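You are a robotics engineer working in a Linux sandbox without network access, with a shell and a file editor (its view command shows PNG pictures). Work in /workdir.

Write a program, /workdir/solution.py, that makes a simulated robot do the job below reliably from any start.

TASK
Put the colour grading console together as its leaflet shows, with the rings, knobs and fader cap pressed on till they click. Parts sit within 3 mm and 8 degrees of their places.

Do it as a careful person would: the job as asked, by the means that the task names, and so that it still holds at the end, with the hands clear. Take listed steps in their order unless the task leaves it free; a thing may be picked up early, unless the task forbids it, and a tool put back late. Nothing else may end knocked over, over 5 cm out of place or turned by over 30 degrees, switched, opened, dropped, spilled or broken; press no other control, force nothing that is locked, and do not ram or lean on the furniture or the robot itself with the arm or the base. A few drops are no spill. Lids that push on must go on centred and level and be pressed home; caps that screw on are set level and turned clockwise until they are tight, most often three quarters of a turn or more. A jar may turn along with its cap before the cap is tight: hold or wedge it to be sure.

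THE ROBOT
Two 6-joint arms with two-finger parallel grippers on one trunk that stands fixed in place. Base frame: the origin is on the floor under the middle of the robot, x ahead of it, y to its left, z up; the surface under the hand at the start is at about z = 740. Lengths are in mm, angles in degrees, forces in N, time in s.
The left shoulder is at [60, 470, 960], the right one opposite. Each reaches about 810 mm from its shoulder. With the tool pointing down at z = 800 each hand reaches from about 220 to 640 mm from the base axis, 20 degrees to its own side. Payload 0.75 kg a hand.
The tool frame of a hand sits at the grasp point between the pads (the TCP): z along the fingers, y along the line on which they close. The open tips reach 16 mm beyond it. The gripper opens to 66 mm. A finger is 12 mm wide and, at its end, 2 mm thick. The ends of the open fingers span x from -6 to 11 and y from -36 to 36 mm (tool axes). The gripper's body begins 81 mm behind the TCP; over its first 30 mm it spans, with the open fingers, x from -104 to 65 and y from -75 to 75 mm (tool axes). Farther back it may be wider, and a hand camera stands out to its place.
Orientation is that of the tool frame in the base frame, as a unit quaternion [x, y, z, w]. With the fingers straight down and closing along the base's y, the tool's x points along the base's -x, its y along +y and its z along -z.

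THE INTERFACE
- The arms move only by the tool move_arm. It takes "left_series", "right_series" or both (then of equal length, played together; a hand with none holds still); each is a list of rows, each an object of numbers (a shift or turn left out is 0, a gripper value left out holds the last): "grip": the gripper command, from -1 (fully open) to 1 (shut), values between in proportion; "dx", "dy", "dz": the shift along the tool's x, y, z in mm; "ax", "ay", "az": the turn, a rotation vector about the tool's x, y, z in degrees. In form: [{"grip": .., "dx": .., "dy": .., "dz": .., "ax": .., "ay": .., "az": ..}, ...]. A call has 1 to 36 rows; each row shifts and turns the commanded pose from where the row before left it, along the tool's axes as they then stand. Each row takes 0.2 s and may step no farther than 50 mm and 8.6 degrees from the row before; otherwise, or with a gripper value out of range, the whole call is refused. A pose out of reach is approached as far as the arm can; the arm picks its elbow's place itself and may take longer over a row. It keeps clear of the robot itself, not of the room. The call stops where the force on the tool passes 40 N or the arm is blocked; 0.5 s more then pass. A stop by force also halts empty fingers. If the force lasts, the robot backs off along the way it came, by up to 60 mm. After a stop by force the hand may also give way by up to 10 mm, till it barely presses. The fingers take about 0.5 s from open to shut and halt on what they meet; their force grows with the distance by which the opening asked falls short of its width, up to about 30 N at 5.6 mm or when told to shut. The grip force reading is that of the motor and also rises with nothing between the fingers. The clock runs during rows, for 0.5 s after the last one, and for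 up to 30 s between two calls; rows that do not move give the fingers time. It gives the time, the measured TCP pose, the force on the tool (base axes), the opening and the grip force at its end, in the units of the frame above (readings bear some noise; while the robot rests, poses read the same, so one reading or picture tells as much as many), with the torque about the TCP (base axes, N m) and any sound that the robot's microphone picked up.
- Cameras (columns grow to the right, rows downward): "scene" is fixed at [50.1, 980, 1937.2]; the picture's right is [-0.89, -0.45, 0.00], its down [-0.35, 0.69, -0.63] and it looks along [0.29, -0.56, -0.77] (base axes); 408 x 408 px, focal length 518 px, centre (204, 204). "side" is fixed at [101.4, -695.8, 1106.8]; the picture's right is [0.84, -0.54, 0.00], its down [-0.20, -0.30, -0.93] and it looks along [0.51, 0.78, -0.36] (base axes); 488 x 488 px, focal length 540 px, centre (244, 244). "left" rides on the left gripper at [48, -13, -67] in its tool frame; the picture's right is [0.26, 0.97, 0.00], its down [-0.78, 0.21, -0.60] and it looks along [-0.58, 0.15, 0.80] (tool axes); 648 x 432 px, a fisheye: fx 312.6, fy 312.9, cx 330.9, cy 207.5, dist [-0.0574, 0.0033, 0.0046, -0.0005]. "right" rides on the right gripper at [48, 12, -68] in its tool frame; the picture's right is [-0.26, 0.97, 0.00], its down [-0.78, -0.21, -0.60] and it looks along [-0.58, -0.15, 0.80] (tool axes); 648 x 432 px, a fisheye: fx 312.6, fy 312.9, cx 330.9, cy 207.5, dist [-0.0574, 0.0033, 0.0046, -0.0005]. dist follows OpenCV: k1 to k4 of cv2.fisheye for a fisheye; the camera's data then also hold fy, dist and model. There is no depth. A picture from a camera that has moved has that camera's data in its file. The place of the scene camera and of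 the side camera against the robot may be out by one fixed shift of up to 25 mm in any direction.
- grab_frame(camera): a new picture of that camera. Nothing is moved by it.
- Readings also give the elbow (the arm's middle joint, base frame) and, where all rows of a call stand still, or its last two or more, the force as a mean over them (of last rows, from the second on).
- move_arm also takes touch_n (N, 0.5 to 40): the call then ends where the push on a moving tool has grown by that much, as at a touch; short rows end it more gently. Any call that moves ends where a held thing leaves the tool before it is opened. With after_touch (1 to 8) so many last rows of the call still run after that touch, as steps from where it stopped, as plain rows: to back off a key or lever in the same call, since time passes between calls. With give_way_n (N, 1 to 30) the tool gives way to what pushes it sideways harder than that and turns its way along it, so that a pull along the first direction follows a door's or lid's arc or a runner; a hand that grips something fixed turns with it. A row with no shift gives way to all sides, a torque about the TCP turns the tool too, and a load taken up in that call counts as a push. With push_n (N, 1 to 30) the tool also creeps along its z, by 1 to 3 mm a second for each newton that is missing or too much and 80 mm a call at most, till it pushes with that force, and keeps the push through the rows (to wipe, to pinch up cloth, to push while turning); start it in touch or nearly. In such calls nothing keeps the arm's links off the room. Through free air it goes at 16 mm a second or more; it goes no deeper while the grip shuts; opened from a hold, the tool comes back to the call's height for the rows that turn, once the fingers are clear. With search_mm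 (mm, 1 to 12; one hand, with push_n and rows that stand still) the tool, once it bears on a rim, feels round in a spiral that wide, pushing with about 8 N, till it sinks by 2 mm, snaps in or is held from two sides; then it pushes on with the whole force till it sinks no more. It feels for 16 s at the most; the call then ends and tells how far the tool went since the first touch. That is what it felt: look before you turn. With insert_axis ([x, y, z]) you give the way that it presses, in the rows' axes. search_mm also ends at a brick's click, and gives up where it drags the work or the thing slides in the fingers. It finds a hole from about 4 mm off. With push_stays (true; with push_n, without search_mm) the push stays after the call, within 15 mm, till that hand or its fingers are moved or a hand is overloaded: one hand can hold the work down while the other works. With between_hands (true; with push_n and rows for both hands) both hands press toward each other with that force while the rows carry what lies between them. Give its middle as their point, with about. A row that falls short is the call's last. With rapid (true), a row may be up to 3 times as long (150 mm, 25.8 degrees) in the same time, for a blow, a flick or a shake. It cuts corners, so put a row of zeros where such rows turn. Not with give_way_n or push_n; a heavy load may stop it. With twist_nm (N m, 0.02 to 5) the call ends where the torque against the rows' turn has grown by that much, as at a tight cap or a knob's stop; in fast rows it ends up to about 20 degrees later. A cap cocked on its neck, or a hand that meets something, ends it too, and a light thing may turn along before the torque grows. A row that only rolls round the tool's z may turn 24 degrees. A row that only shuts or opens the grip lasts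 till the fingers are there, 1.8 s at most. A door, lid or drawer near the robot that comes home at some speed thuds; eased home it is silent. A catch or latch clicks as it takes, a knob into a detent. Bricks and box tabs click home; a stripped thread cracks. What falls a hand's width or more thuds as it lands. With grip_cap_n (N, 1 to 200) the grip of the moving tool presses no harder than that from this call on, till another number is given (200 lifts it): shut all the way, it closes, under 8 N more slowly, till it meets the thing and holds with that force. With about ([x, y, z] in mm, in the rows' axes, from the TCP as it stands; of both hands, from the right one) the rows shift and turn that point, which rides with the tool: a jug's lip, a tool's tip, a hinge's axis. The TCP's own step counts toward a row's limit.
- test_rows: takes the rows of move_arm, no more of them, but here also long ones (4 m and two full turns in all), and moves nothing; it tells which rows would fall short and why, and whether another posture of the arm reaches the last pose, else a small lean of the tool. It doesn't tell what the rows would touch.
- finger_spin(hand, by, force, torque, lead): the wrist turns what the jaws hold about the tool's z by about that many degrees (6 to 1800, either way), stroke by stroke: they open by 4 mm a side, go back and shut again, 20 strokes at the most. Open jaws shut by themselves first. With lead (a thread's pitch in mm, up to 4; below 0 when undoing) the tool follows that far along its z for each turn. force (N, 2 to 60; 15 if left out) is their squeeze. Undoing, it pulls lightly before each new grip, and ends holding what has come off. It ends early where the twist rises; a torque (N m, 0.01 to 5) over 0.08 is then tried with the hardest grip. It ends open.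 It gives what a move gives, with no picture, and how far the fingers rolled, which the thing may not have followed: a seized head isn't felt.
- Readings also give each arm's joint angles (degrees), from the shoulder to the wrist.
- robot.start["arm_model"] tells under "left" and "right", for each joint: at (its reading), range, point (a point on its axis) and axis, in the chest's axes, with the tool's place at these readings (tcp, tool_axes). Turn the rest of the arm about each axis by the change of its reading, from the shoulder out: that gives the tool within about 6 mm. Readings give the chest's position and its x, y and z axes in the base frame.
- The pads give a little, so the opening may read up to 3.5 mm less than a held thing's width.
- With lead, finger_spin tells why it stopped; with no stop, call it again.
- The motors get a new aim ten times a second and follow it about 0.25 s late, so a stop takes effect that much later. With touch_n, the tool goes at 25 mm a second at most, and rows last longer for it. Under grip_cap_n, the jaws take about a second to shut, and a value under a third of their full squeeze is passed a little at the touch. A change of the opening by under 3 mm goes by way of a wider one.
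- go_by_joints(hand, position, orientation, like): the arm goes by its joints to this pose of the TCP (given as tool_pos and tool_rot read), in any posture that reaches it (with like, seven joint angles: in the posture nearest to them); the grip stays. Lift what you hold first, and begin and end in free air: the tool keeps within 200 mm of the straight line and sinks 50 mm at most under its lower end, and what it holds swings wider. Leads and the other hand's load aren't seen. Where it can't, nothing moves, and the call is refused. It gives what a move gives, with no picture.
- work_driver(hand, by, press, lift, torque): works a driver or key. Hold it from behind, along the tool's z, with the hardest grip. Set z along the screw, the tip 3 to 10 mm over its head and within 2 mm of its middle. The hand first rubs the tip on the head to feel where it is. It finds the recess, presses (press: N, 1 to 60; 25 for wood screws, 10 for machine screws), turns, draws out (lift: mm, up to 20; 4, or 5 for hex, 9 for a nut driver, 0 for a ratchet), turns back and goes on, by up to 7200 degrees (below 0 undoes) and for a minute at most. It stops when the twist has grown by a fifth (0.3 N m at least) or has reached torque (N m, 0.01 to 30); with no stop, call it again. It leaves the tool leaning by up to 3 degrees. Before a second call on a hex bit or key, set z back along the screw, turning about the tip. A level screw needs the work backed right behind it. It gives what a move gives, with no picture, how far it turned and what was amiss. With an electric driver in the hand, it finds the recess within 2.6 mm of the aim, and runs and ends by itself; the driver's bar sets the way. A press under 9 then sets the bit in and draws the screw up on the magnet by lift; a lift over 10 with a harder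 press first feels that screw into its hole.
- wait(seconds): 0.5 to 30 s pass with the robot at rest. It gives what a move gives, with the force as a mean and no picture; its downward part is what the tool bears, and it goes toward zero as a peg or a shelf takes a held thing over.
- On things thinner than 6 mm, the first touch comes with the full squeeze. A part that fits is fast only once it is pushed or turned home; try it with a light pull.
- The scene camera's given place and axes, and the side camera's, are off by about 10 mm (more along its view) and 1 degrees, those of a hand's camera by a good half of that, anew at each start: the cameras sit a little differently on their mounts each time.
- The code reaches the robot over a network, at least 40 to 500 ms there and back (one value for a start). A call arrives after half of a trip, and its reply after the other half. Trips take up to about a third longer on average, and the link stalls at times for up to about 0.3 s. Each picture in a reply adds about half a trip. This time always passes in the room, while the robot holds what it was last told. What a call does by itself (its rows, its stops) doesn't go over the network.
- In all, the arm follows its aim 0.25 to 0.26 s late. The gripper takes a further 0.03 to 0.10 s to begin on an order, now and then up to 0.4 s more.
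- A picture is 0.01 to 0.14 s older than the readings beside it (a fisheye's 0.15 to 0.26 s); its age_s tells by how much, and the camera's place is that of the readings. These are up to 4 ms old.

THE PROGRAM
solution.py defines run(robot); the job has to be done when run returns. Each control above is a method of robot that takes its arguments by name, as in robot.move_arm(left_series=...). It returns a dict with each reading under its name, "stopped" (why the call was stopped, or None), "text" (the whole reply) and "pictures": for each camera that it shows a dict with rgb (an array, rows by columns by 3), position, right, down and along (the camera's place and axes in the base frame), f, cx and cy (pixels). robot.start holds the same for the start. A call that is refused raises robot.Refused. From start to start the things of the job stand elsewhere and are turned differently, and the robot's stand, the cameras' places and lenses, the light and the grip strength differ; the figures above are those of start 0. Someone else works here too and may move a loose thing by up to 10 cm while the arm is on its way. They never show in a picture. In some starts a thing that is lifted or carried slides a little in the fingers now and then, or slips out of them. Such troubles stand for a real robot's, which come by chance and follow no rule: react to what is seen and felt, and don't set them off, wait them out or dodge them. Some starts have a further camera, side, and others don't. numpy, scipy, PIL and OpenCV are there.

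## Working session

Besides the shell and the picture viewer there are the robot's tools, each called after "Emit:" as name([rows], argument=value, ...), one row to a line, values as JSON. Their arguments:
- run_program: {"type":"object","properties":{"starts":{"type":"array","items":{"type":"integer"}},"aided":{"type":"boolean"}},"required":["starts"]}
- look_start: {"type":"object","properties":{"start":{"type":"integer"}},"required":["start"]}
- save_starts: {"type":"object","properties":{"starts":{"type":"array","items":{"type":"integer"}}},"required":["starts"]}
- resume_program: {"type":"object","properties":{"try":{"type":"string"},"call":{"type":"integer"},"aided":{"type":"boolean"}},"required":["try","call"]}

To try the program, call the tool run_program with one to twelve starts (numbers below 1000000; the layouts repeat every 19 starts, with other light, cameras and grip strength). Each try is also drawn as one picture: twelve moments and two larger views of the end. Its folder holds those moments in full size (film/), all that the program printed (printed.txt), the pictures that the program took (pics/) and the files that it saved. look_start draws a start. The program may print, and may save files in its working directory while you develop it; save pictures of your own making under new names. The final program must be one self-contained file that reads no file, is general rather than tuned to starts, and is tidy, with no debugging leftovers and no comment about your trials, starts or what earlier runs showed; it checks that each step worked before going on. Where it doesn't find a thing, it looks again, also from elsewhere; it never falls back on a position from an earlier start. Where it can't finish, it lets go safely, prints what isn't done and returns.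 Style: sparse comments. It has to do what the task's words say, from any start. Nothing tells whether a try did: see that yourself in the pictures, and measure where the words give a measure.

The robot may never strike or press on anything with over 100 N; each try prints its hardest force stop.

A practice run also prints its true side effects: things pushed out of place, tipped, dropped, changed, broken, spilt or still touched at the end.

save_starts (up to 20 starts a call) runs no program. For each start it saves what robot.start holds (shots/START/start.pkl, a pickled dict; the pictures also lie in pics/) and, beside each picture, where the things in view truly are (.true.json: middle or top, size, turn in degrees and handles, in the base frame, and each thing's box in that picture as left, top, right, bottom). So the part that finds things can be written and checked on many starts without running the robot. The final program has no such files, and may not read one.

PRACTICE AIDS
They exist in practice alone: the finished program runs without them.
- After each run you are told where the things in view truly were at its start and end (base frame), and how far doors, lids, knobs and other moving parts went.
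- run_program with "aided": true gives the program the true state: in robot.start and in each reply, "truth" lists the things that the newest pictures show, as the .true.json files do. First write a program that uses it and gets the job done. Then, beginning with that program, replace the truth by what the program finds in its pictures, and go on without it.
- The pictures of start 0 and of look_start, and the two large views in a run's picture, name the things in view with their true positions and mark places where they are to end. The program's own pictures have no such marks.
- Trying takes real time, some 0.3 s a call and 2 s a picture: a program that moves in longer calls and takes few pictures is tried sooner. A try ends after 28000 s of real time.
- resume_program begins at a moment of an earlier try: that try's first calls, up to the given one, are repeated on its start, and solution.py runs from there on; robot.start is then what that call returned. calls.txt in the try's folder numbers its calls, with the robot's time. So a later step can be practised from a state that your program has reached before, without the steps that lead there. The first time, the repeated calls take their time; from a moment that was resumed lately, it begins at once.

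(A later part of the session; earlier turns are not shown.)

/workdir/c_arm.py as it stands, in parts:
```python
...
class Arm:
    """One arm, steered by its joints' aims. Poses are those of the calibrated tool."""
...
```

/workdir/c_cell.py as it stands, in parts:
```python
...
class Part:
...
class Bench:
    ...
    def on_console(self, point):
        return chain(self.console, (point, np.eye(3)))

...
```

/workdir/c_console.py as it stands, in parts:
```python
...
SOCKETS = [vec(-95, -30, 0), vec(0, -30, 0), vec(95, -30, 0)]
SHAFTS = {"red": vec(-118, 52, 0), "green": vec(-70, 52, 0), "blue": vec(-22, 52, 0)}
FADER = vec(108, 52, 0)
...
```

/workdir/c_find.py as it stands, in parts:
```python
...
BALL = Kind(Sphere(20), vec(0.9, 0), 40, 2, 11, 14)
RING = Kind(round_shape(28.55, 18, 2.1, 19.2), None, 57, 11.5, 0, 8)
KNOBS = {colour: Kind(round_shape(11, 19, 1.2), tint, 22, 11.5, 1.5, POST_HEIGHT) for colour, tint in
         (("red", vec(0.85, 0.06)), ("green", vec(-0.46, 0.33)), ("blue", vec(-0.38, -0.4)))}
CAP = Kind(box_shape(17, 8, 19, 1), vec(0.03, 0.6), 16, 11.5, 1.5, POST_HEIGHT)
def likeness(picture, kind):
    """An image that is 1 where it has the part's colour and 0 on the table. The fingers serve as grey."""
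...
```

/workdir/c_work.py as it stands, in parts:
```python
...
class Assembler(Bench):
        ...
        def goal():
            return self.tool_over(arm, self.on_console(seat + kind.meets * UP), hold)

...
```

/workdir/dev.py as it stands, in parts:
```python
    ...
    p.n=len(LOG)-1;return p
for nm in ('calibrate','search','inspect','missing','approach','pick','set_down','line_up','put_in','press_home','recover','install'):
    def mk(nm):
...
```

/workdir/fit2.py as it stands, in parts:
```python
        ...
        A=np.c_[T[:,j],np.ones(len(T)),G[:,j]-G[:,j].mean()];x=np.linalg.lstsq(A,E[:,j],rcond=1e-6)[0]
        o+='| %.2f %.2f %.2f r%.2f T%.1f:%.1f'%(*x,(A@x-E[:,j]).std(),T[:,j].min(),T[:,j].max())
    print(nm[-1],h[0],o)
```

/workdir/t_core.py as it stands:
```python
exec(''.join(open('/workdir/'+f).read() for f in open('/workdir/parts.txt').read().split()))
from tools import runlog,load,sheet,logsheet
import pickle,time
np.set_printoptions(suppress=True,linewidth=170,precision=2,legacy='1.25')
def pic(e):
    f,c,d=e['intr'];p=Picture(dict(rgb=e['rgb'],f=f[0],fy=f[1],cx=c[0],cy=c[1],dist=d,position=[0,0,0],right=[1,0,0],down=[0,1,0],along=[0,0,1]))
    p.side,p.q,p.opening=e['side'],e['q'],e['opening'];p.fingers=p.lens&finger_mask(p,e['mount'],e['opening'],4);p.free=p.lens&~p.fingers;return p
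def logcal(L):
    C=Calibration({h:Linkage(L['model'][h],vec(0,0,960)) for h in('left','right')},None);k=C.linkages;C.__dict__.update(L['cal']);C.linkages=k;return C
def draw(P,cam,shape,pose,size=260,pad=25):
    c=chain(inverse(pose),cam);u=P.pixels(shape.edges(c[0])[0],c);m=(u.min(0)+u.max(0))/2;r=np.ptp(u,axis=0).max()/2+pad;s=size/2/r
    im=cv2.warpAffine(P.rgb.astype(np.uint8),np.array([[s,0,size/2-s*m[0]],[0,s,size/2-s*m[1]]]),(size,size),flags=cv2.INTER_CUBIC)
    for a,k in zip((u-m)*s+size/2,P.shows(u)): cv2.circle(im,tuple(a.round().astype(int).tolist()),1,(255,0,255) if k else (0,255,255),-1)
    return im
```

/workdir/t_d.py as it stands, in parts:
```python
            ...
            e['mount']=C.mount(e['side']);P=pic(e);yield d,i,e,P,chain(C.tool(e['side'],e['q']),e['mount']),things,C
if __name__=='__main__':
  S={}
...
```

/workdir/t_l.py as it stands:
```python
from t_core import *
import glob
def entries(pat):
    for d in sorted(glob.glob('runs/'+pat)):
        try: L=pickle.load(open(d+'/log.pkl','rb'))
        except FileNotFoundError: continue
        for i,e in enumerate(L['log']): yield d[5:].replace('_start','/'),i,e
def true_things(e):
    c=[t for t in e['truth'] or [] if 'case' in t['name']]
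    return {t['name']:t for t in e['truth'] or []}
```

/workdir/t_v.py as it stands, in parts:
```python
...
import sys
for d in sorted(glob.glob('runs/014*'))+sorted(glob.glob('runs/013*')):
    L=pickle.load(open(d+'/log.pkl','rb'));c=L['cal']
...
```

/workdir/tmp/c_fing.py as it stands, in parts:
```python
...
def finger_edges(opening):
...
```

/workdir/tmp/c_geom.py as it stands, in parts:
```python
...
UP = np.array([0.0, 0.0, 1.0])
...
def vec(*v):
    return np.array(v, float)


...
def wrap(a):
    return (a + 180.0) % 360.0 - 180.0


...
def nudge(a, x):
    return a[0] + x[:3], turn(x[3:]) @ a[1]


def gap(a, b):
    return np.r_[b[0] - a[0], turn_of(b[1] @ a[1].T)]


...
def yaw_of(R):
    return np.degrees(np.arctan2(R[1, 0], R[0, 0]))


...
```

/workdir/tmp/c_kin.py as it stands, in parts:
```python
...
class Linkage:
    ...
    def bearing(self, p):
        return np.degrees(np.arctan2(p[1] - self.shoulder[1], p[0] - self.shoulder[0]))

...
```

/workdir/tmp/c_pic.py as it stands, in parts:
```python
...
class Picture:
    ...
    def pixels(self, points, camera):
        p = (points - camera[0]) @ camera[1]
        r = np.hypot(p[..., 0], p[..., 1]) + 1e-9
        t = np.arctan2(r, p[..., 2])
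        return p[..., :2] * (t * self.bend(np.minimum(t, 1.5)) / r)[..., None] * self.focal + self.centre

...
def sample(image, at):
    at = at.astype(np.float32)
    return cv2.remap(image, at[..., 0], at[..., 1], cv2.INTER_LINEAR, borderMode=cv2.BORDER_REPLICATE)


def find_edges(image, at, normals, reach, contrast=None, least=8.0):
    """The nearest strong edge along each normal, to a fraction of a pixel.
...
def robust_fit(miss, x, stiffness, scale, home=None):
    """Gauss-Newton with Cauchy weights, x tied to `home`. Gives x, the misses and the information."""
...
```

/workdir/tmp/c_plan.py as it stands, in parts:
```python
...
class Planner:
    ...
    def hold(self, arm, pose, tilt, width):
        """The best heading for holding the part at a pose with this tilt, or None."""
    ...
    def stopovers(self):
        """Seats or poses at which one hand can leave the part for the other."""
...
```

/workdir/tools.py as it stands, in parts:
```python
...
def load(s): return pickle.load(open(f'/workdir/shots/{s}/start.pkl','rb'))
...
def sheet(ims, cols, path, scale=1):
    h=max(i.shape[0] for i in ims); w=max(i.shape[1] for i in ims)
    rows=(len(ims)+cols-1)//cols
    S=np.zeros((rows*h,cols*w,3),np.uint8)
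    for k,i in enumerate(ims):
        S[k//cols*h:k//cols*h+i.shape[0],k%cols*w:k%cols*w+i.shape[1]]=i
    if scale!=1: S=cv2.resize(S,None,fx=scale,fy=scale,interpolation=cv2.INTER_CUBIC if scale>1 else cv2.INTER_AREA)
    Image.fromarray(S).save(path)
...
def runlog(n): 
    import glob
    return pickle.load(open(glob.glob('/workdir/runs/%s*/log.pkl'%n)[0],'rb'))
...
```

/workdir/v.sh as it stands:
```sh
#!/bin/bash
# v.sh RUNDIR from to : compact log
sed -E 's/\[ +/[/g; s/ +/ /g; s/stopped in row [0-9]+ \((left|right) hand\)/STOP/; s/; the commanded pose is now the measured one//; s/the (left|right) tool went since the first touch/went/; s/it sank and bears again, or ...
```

View /workdir/tmp/a.png

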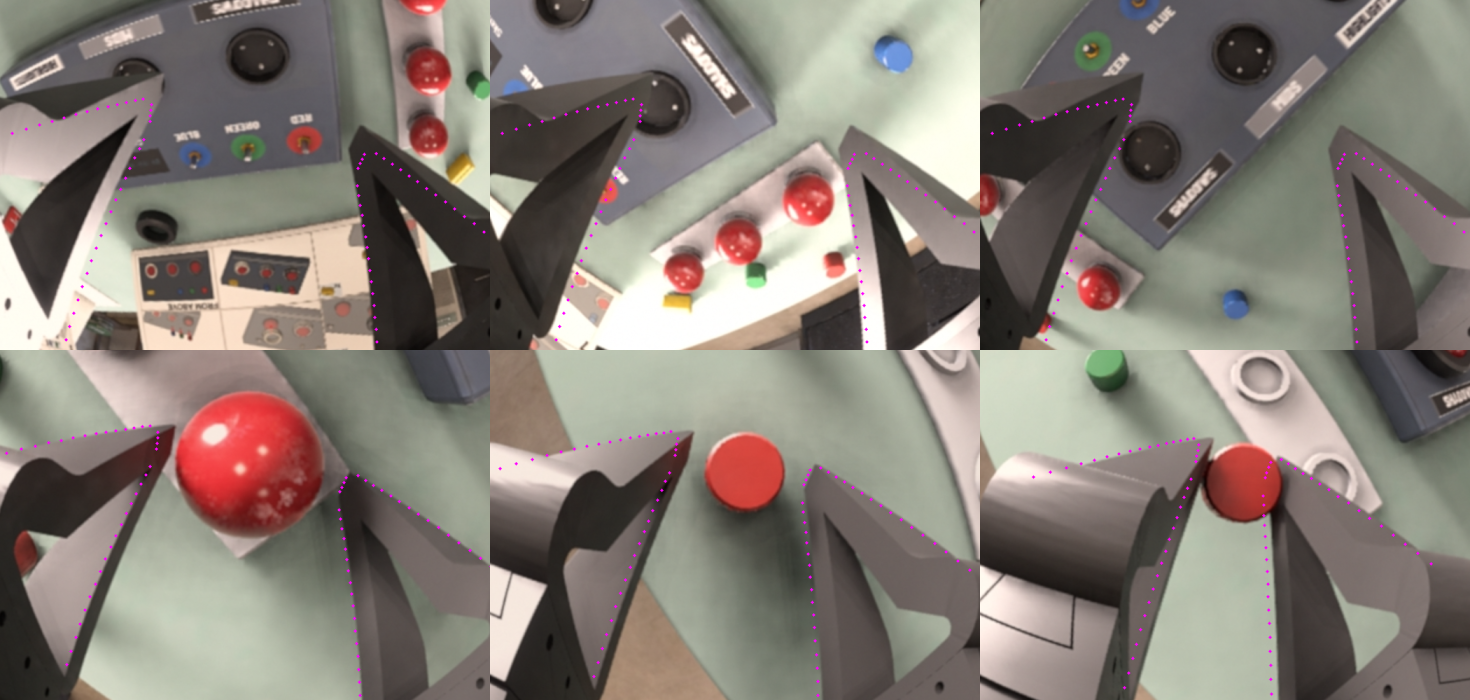

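```bash
cd /workdir && cat > t_w.py <<'E'
from t_l import *
from scipy.ndimage import maximum_filter
def coarse(views,mount):
    steps=np.arange(-20,20.1,1.0)
    G=np.stack(np.meshgrid(steps,steps,steps,indexing="ij"),-1);sh=G.reshape(-1,3);ok=np.linalg.norm(sh,axis=1)<20;shifts=sh[ok]
    score=-(shifts**2).sum(1)*2e-4*len(views)
    for picture,opening in views:
        points,along,outward=(a[::2] for a in finger_edges(opening))
        normals=picture.normals(points,along,outward,mount)[1]
        at=picture.pixels(points-shifts[:,None],mount)
        grey=cv2.GaussianBlur(np.log(picture.rgb.mean(2)+25),(0,0),1.5)
        dx,dy=(np.concatenate([sample(cv2.Sobel(grey,-1,*d,scale=1/8),a) for a in np.array_split(at,2)]) for d in((1,0),(0,1)))
        across,slant=abs(dx*normals[:,0]+dy*normals[:,1]),abs(dx*normals[:,1]-dy*normals[:,0])
        score+=np.tanh(np.maximum(across-slant,0)/0.06).mean(1)
    out=[]
    for k in np.argsort(-score)[:3000]:
        if all(np.linalg.norm(shifts[k]-o[0])>3.5 for o in out): out.append((shifts[k],score[k]/len(views)))
        if len(out)==6: break
    return out
def refine(views,mount,s):
    x=np.r_[s,0,0,0]
    for reach in(4,3,2,2):
        seen=[]
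        for picture,opening in views:
            points,along,outward=finger_edges(opening)
            at,normals=picture.normals(points,along,outward,nudge(mount,x))
            edge,good=find_edges(picture.rgb,at,normals,reach,least=15)
            seen.append((picture,points[good],edge[good],normals[good]))
        x,miss,info=robust_fit(lambda v:np.concatenate([((p.pixels(a,nudge(mount,v))-e)*n).sum(1) for p,a,e,n in seen]),x,vec(.05,.05,.05,.8,.8,.8)*len(views)**.5,max(.3,reach/7),np.zeros(6))
    return x,(abs(miss)<.8).sum()/len(points)/len(views)
if __name__=='__main__':
  for d in sorted(glob.glob('runs/014*'))+sorted(glob.glob('runs/013*')):
    L=pickle.load(open(d+'/log.pkl','rb'));c=L['cal']
    for s in('left','right'):
        E=[e for e in L['log'] if e['side']==s];n=c['mounts'][s]
        V=[(pic(e),e['opening']) for e in E[:3]]
        R=[(*refine(V,n,a),b) for a,b in coarse(V,n)]
        best=max(R,key=lambda r:r[1]);oth=[r for r in R if np.linalg.norm(r[0][:3]-best[0][:3])>2]
        old=gap(n,c['fingers'][s][0])
        print(d[5:].replace('_start','/'),s[0],'%.2f %.2f'%best[1:],'2nd %.2f %.2f'%max(oth,key=lambda r:r[1])[1:] if oth else '','rank',[r is best for r in R].index(True),'CHANGED %s'%(best[0]-old).round(1) if np.linalg.norm(best[0][:3]-old[:3])>1 else '')
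E
time python t_w.py | paste - - | cut -c1-200
```

```text
014/100 l 0.82 0.48 2nd 0.62 0.52 rank 5 	014/100 r 0.90 0.52 2nd 0.75 0.67 rank 4 
014/101 l 0.82 0.47 2nd 0.53 0.48 rank 4 	014/101 r 0.80 0.75 2nd 0.71 0.59 rank 0 
014/102 l 0.90 0.79 2nd 0.65 0.57 rank 0 	014/102 r 0.86 0.56 2nd 0.61 0.54 rank 1 
014/103 l 0.93 0.73 2nd 0.64 0.55 rank 0 	014/103 r 0.89 0.77 2nd 0.78 0.64 rank 0 
014/104 l 0.76 0.51 2nd 0.62 0.51 rank 3 CHANGED [ 2.  -4.4 -7.9 -0.2  0.  -1. ]	014/104 r 0.85 0.51 2nd 0.58 0.45 rank 1 
014/105 l 0.84 0.75 2nd 0.68 0.52 rank 1 CHANGED [ 1.4 -5.2 -6.  -0.5  0.1 -1.6]	014/105 r 0.89 0.70 2nd 0.67 0.60 rank 1 
014/106 l 0.86 0.56 2nd 0.75 0.57 rank 3 	014/106 r 0.91 0.62 2nd 0.72 0.60 rank 1 
014/107 l 0.86 0.53 2nd 0.68 0.64 rank 2 	014/107 r 0.75 0.67 2nd 0.64 0.51 rank 0 
014/108 l 0.90 0.57 2nd 0.57 0.53 rank 3 	014/108 r 0.91 0.77 2nd 0.64 0.51 rank 0 
014/109 l 0.91 0.85 2nd 0.71 0.49 rank 0 	014/109 r 0.89 0.70 2nd 0.58 0.60 rank 0 
014/110 l 0.84 0.80 2nd 0.58 0.58 rank 0 	014/110 r 0.81 0.57 2nd 0.60 0.49 rank 1 
014/111 l 0.85 0.81 2nd 0.60 0.53 rank 0 	014/111 r 0.83 0.73 2nd 0.55 0.47 rank 0 
013/1 l 0.87 0.76 2nd 0.57 0.60 rank 0 	013/1 r 0.86 0.61 2nd 0.54 0.57 rank 1 
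013/10 l 0.81 0.61 2nd 0.64 0.55 rank 1 	013/10 r 0.93 0.63 2nd 0.71 0.57 rank 2 
013/11 l 0.84 0.61 2nd 0.51 0.51 rank 1 	013/11 r 0.76 0.52 2nd 0.68 0.61 rank 2 
013/13 l 0.92 0.72 2nd 0.70 0.60 rank 1 	013/13 r 0.91 0.62 2nd 0.71 0.61 rank 1 
013/14 l 0.86 0.76 2nd 0.58 0.49 rank 0 	013/14 r 0.80 0.76 2nd 0.67 0.50 rank 0 
013/15 l 0.85 0.81 2nd 0.71 0.67 rank 0 	013/15 r 0.90 0.75 2nd 0.62 0.62 rank 0 
013/2 l 0.82 0.66 2nd 0.60 0.44 rank 0 	013/2 r 0.83 0.59 2nd 0.56 0.46 rank 1 
013/3 l 0.91 0.89 2nd 0.71 0.62 rank 0 	013/3 r 0.91 0.86 2nd 0.73 0.74 rank 0 
013/4 l 0.79 0.50 2nd 0.49 0.55 rank 4 	013/4 r 0.85 0.55 2nd 0.63 0.58 rank 3 
013/6 l 0.89 0.79 2nd 0.57 0.63 rank 0 	013/6 r 0.85 0.77 2nd 0.76 0.70 rank 0 
013/8 l 0.89 0.49 2nd 0.68 0.64 rank 3 	013/8 r 0.87 0.77 2nd 0.75 0.53 rank 0 
013/9 l 0.79 0.73 2nd 0.57 0.49 rank 0 	013/9 r 0.81 0.66 2nd 0.57 0.48 rank 0 
real	0m30.232s
user	0m29.111s
sys	0m2.744s
```

```bash
cd /workdir && cat > t_w2.py <<'E'
from t_w import *
import sys
M=[]
for d in sorted(glob.glob('runs/014*'))+sorted(glob.glob('runs/013*')):
    L=pickle.load(open(d+'/log.pkl','rb'));c=L['cal']
    for s in('left','right'):
        E=[e for e in L['log'] if e['side']==s];n=c['mounts'][s]
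        X=[e for e in E if e['opening']<45 and 'approach' in e['tag']][:2]
        if len(X)<2: continue
        row=[]
        for EE in (E[:3],E[:3]+X,E[:6]):
            V=[(pic(e),e['opening']) for e in EE]
            R=[(*refine(V,n,a),b) for a,b in coarse(V,n)]
            best=max(R,key=lambda r:r[1]);oth=[r[1] for r in R if np.linalg.norm(r[0][:3]-best[0][:3])>2]
            row+=[best[1],best[1]-max(oth+[0]),[r is best for r in R].index(True)];b0=best[0] if len(row)==3 else b0;row.append(np.linalg.norm(best[0][:3]-b0[:3]))
        M.append(row)
M=np.array(M);print(len(M));print(np.percentile(M,[0,10,50,100],axis=0))
E
time python t_w2.py
```

```text
28
[[0.75 0.08 0.   0.   0.77 0.36 0.   0.03 0.77 0.1  0.   0.02]
 [0.78 0.12 0.   0.   0.79 0.37 0.   0.07 0.81 0.14 0.   0.03]
 [0.84 0.21 1.   0.   0.84 0.43 1.   0.12 0.86 0.22 1.   0.06]
 [0.93 0.34 5.   0.   0.92 0.85 4.   0.21 0.93 0.33 5.   0.17]]
real	1m23.380s
user	1m21.226s
sys	0m6.475s
```

```bash
cd /workdir && ./v.sh 014_start102 515 560 210; ./v.sh 014_start102 660 800 170 | grep -v ' con '
```

```text
 520 #72 held [-0.1 -0.2 -0.0 0.0 -0.0 0.0 ] share 0.43 op 21.1
 520 #72 con [0.5 0.1 0.1 -0.1] hits 53 0.93 part off [0.7 -0.2 15.4]
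 520 seek (14, 5) call 346
 526 r went: [1.6, 1.9, -8.8] | STOP: sank op 20.8 at [599.8 -44.2 796.0 ] F [14.7 9.9 4.3]
 526 seat error [3.3 2.3 1.4] False
 529 r STOP: the force on the tool passed its limit at 40 N (the readings are from after the stop) op 20.4 at [600.0 -43.7 805.1] F [3.9 3.1 2.4]
green knob: STOP: the force on the tool passed its limit at 40 N (the readings are from after the stop)
 537 #73 held [-0.4 -0.1 -0.3 0.0 0.0 0.0 ] share 0.48 op 20.4
 547 press 2 [0.5 1.6 0.8] False
 555 leg right cost 22 tilt 35 w 22 head -107 -128 [342.6 -2.8 741.3] -> [602.0 -40.3 775.0 ] 0.1s
 558 #74 reloc 3.8
 664 #86 held [0.3 -0.1 0.2 0.0 -0.0 0.0 ] share 0.81 op 20.4
 669 #87 held [-0.0 -0.1 0.2 0.0 -0.1 0.0 ] share 0.78 op 20.4
 676 #88 held [-0.0 -0.0 -0.0 0.0 -0.0 0.0] share 0.78 op 20.4
 677 seek (14, 5) call 453
 680 r went: [-0.3, -0.3, -0.8] | heard: snap | STOP: sank op 20.4 at [586.8 -91.6 795.5] F [5.6 3.8 3.7]
 680 seat error [0.2 -0.0 -0.1] True
 686 #89 seated blue knob True
 686 == install fader cap call 459
 686 leg left cost 5 tilt 11 w 16 head 140 90 [622.6 240.4 739.1] -> [340.0 0.0 740.2] relay 1.7s
 697 #90 reloc 6.9
 707 #91 bottom [-4.4 3.8 -8.2 -0.0 0.0 -0.8] mis 1.09 vis 1.00 tool [-5.3 1.4 18.8]
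fader cap: the fingers missed it
 712 leg left cost 5 tilt 8 w 16 head 133 90 [615.8 238.9 734.6] -> [340.0 0.0 740.2] relay 2.8s
 718 #92 reloc 1.0
 729 #93 bottom [3.8 -2.5 7.0 0.0 -0.0 1.4] mis 0.88 vis 1.00 tool [8.2 -1.4 5.3]
fader cap: the fingers missed it
 733 leg left cost 4 tilt 8 w 16 head 134 90 [616.0 239.9 734.4] -> [340.0 0.0 740.2] relay 2.7s
 739 #94 reloc 1.7
 748 #95 bottom [-6.2 4.8 -12.2 -0.0 0.0 -2.5] mis 0.90 vis 1.00 tool [-5.0 0.8 19.0 ]
fader cap: the fingers missed it
 752 leg left cost 5 tilt 8 w 16 head 134 90 [617.5 239.0 738.5] -> [340.0 0.0 740.2] relay 2.6s
 758 #96 reloc 1.8
 769 #97 bottom [-5.1 3.5 -8.6 -0.0 0.0 -3.3] mis 1.13 vis 1.00 tool [-5.3 2.7 19.1]
fader cap: the fingers missed it
 774 leg left cost 4 tilt 8 w 16 head 134 90 [615.8 239.8 734.5] -> [340.0 0.0 740.2] relay 2.0s
 779 #98 reloc 2.1
 788 #99 bottom [-2.8 2.2 -5.5 0.0 0.0 0.2] mis 1.17 vis 1.00 tool [-0.9 0.3 14.6]
 793 #100 held [0.4 -0.6 -0.0 0.0 0.0 -0.0 ] share 0.45 op 15.4
 799 #101 held [-0.0 0.0 0.0 0.0 0.0 -0.0] share 0.42 op 15.4
```

```bash
cd /workdir && python - <<'E'
from t_l import *
L=runlog('014_start102')['log'];ims=[]
for i in(90,91,93,95,99):
    e=L[i];P=pic(e);t=[t for t in e['truth'] if 'cap' in t['name']][0]
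    pose=e.get('seen') or e['poses']['fader cap']
    ims.append(draw(P,e['camera'],CAP.shape,pose));print(pose[0],t['centre'],t['size'])
for i in(90,91,93,95,99):
    e=L[i];P=pic(e);g=likeness(P,CAP);pose=e.get('seen') or e['poses']['fader cap']
    P.rgb=np.repeat(np.clip(g*200+40,0,255)[...,None],3,2);ims.append(draw(P,e['camera'],CAP.shape,pose))
sheet(ims,5,'tmp/a.png')
E
```

```text
[622.58 240.39 739.15] [617.0, 239.0, 749.0] [34.0, 16.0, 19.0]
[611.41 242.75 726.42] [617.0, 239.0, 749.0] [34.0, 16.0, 19.0]
[619.85 237.41 741.41] [617.0, 239.0, 749.0] [34.0, 16.0, 19.0]
[611.26 243.78 726.27] [617.0, 239.0, 749.0] [34.0, 16.0, 19.0]
[614.87 240.91 733.49] [617.0, 239.0, 749.0] [34.0, 16.0, 19.0]
```

View /workdir/tmp/a.png

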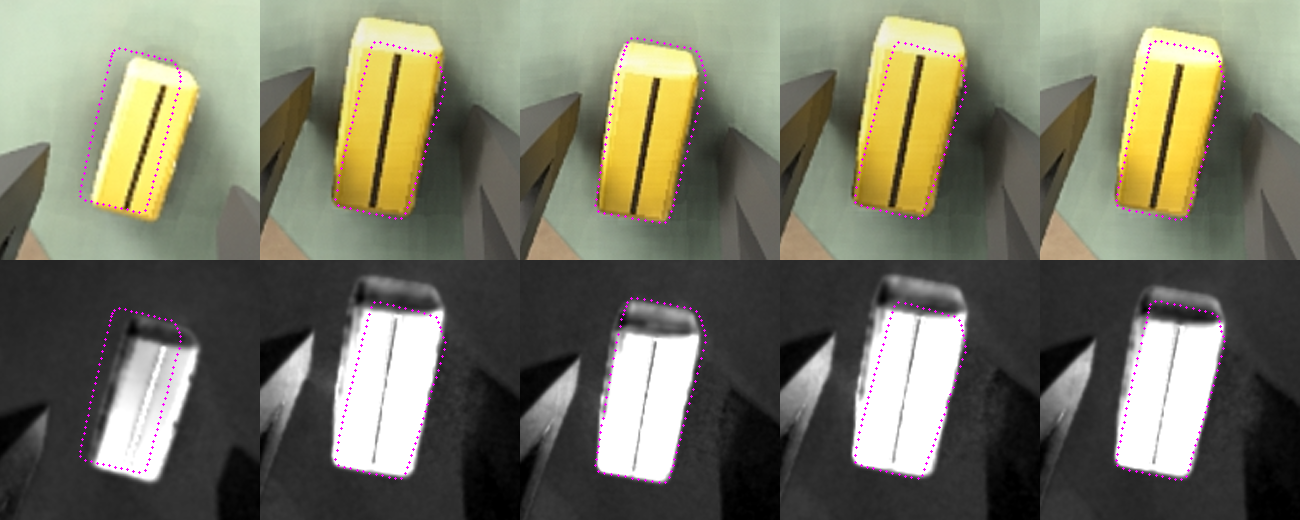

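```bash
cd /workdir && cat >> t_l.py <<'E'
def bench(L,i=-1):
    e=L['log'][i];B=Assembler.__new__(Assembler);B.cal=logcal(L);B.console=e.get('console1',e['console']);B.phantoms=[]
    B.arms=[]
    for s in('right','left'):
        a=Arm.__new__(Arm);a.side,a.cal,a.linkage,a.sign,a.part=s,B.cal,B.cal.linkages[s],1 if s=='left' else -1,None;B.arms.append(a)
    B.parts=[Part(f"{place} trackball", BALL, SOCKETS[k]) for place, k in (("right", 2), ("middle", 1), ("left", 0))]+[Part(f"{shade} ring", RING, seat) for shade, seat in zip(("black", "grey", "white"), SOCKETS)]+[Part(f"{colour} knob", KNOBS[colour], seat) for colour, seat in SHAFTS.items()]+[Part("fader cap", CAP, FADER)]
    for p in B.parts:
        p.pose=e['poses'][p.name]
        if p.name in e['sits']: p.sits=[s for s in(*SOCKETS,*SHAFTS.values(),FADER) if (s==e['sits'][p.name]).all()][0]
    return B
E
python - <<'E'
from t_l import *
for s in(107,110,111):
    L=runlog('014_start%d'%s);B=bench(L);p=B.parts[-1];pl=Planner(B,p);goal=B.on_console(FADER+1.5*UP)
    print(s,p.pose[0],yaw_of(p.pose[1]),goal[0],yaw_of(goal[1]),[(x[1][0],round(yaw_of(x[1][1]))) for x in pl.stopovers()][::6])
    for arm,pose in((B.arms[1],p.pose),(B.arms[0],goal)):
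      for w in(16,34):
        print(' ',arm.side,w,[(t,round(h.cost),round(wrap(h.heading-arm.linkage.bearing(pose[0])))) for t in pl.TILTS for h in [pl.hold(arm,pose,t,w)] if h])
E
```

```text
107 [622.91 229.53 738.6 ] -26.598082861916417 [ 537.36 -214.63  773.41] -93.3579118725996 [(array([340.  ,   0.  , 739.54]), 0), (array([340.  ,  50.  , 739.54]), 0)]
  left 16 []
  left 34 []
  right 16 [(8, 1, -122), (11, 1, -122), (14, 1, -122), (17, 1, -122), (20, 1, -122), (23, 1, -122), (26, 1, -122), (29, 1, -122), (32, 1, -122), (35, 1, -122), (38, 1, -122), (41, 1, -122), (44, 1, -122), (47, 1, -122), (50, 15, -122)]
  right 34 [(8, 4, -32), (11, 8, -32), (14, 9, 148), (17, 9, 148), (20, 9, 148), (23, 9, 148), (26, 9, 148), (29, 9, 148), (32, 9, 148), (35, 9, 148), (38, 9, 148), (41, 9, 148), (44, 9, 148), (47, 9, 148), (50, 23, 148)]
110 [686.52 130.23 740.26] 171.6139233968865 [ 561.08 -207.63  775.21] -87.58315499539371 [(array([340.  ,   0.  , 741.09]), 0), (array([340.  ,  50.  , 741.09]), 0)]
  left 16 []
  left 34 []
  right 16 [(8, 2, -115), (11, 2, -115), (14, 2, -115), (17, 2, -115), (20, 2, -115), (23, 2, -115), (26, 2, -115), (29, 2, -115), (32, 2, -115), (35, 2, -115), (38, 2, -115), (41, 2, -115), (44, 2, -115), (47, 2, -115), (50, 15, -115)]
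  right 34 [(8, 10, 155), (11, 10, 155), (14, 10, 155), (17, 10, 155), (20, 10, 155), (23, 10, 155), (26, 10, 155), (29, 10, 155), (32, 10, 155), (35, 10, 155), (38, 10, 155), (41, 10, 155), (44, 10, 155), (47, 10, 155), (50, 23, 155)]
111 [620.07 227.75 738.26] 159.6223327132142 [ 575.97 -194.69  773.36] -85.64339482682448 [(array([340.  ,   0.  , 739.33]), 0), (array([340.  ,  50.  , 739.33]), 0)]
  left 16 []
  left 34 []
  right 16 [(8, 2, -114), (11, 2, -114), (14, 2, -114), (17, 2, -114), (20, 2, -114), (23, 2, -114), (26, 2, -114), (29, 2, -114), (32, 2, -114), (35, 2, -114), (38, 2, -114), (41, 2, -114), (44, 2, -114), (47, 2, -114), (50, 15, -114)]
  right 34 [(8, 10, 156), (11, 10, 156), (14, 10, 156), (17, 10, 156), (20, 10, 156), (23, 10, 156), (26, 10, 156), (29, 10, 156), (32, 10, 156), (35, 10, 156), (38, 10, 156), (41, 10, 156), (44, 10, 156), (47, 10, 156), (50, 23, 156)]
```

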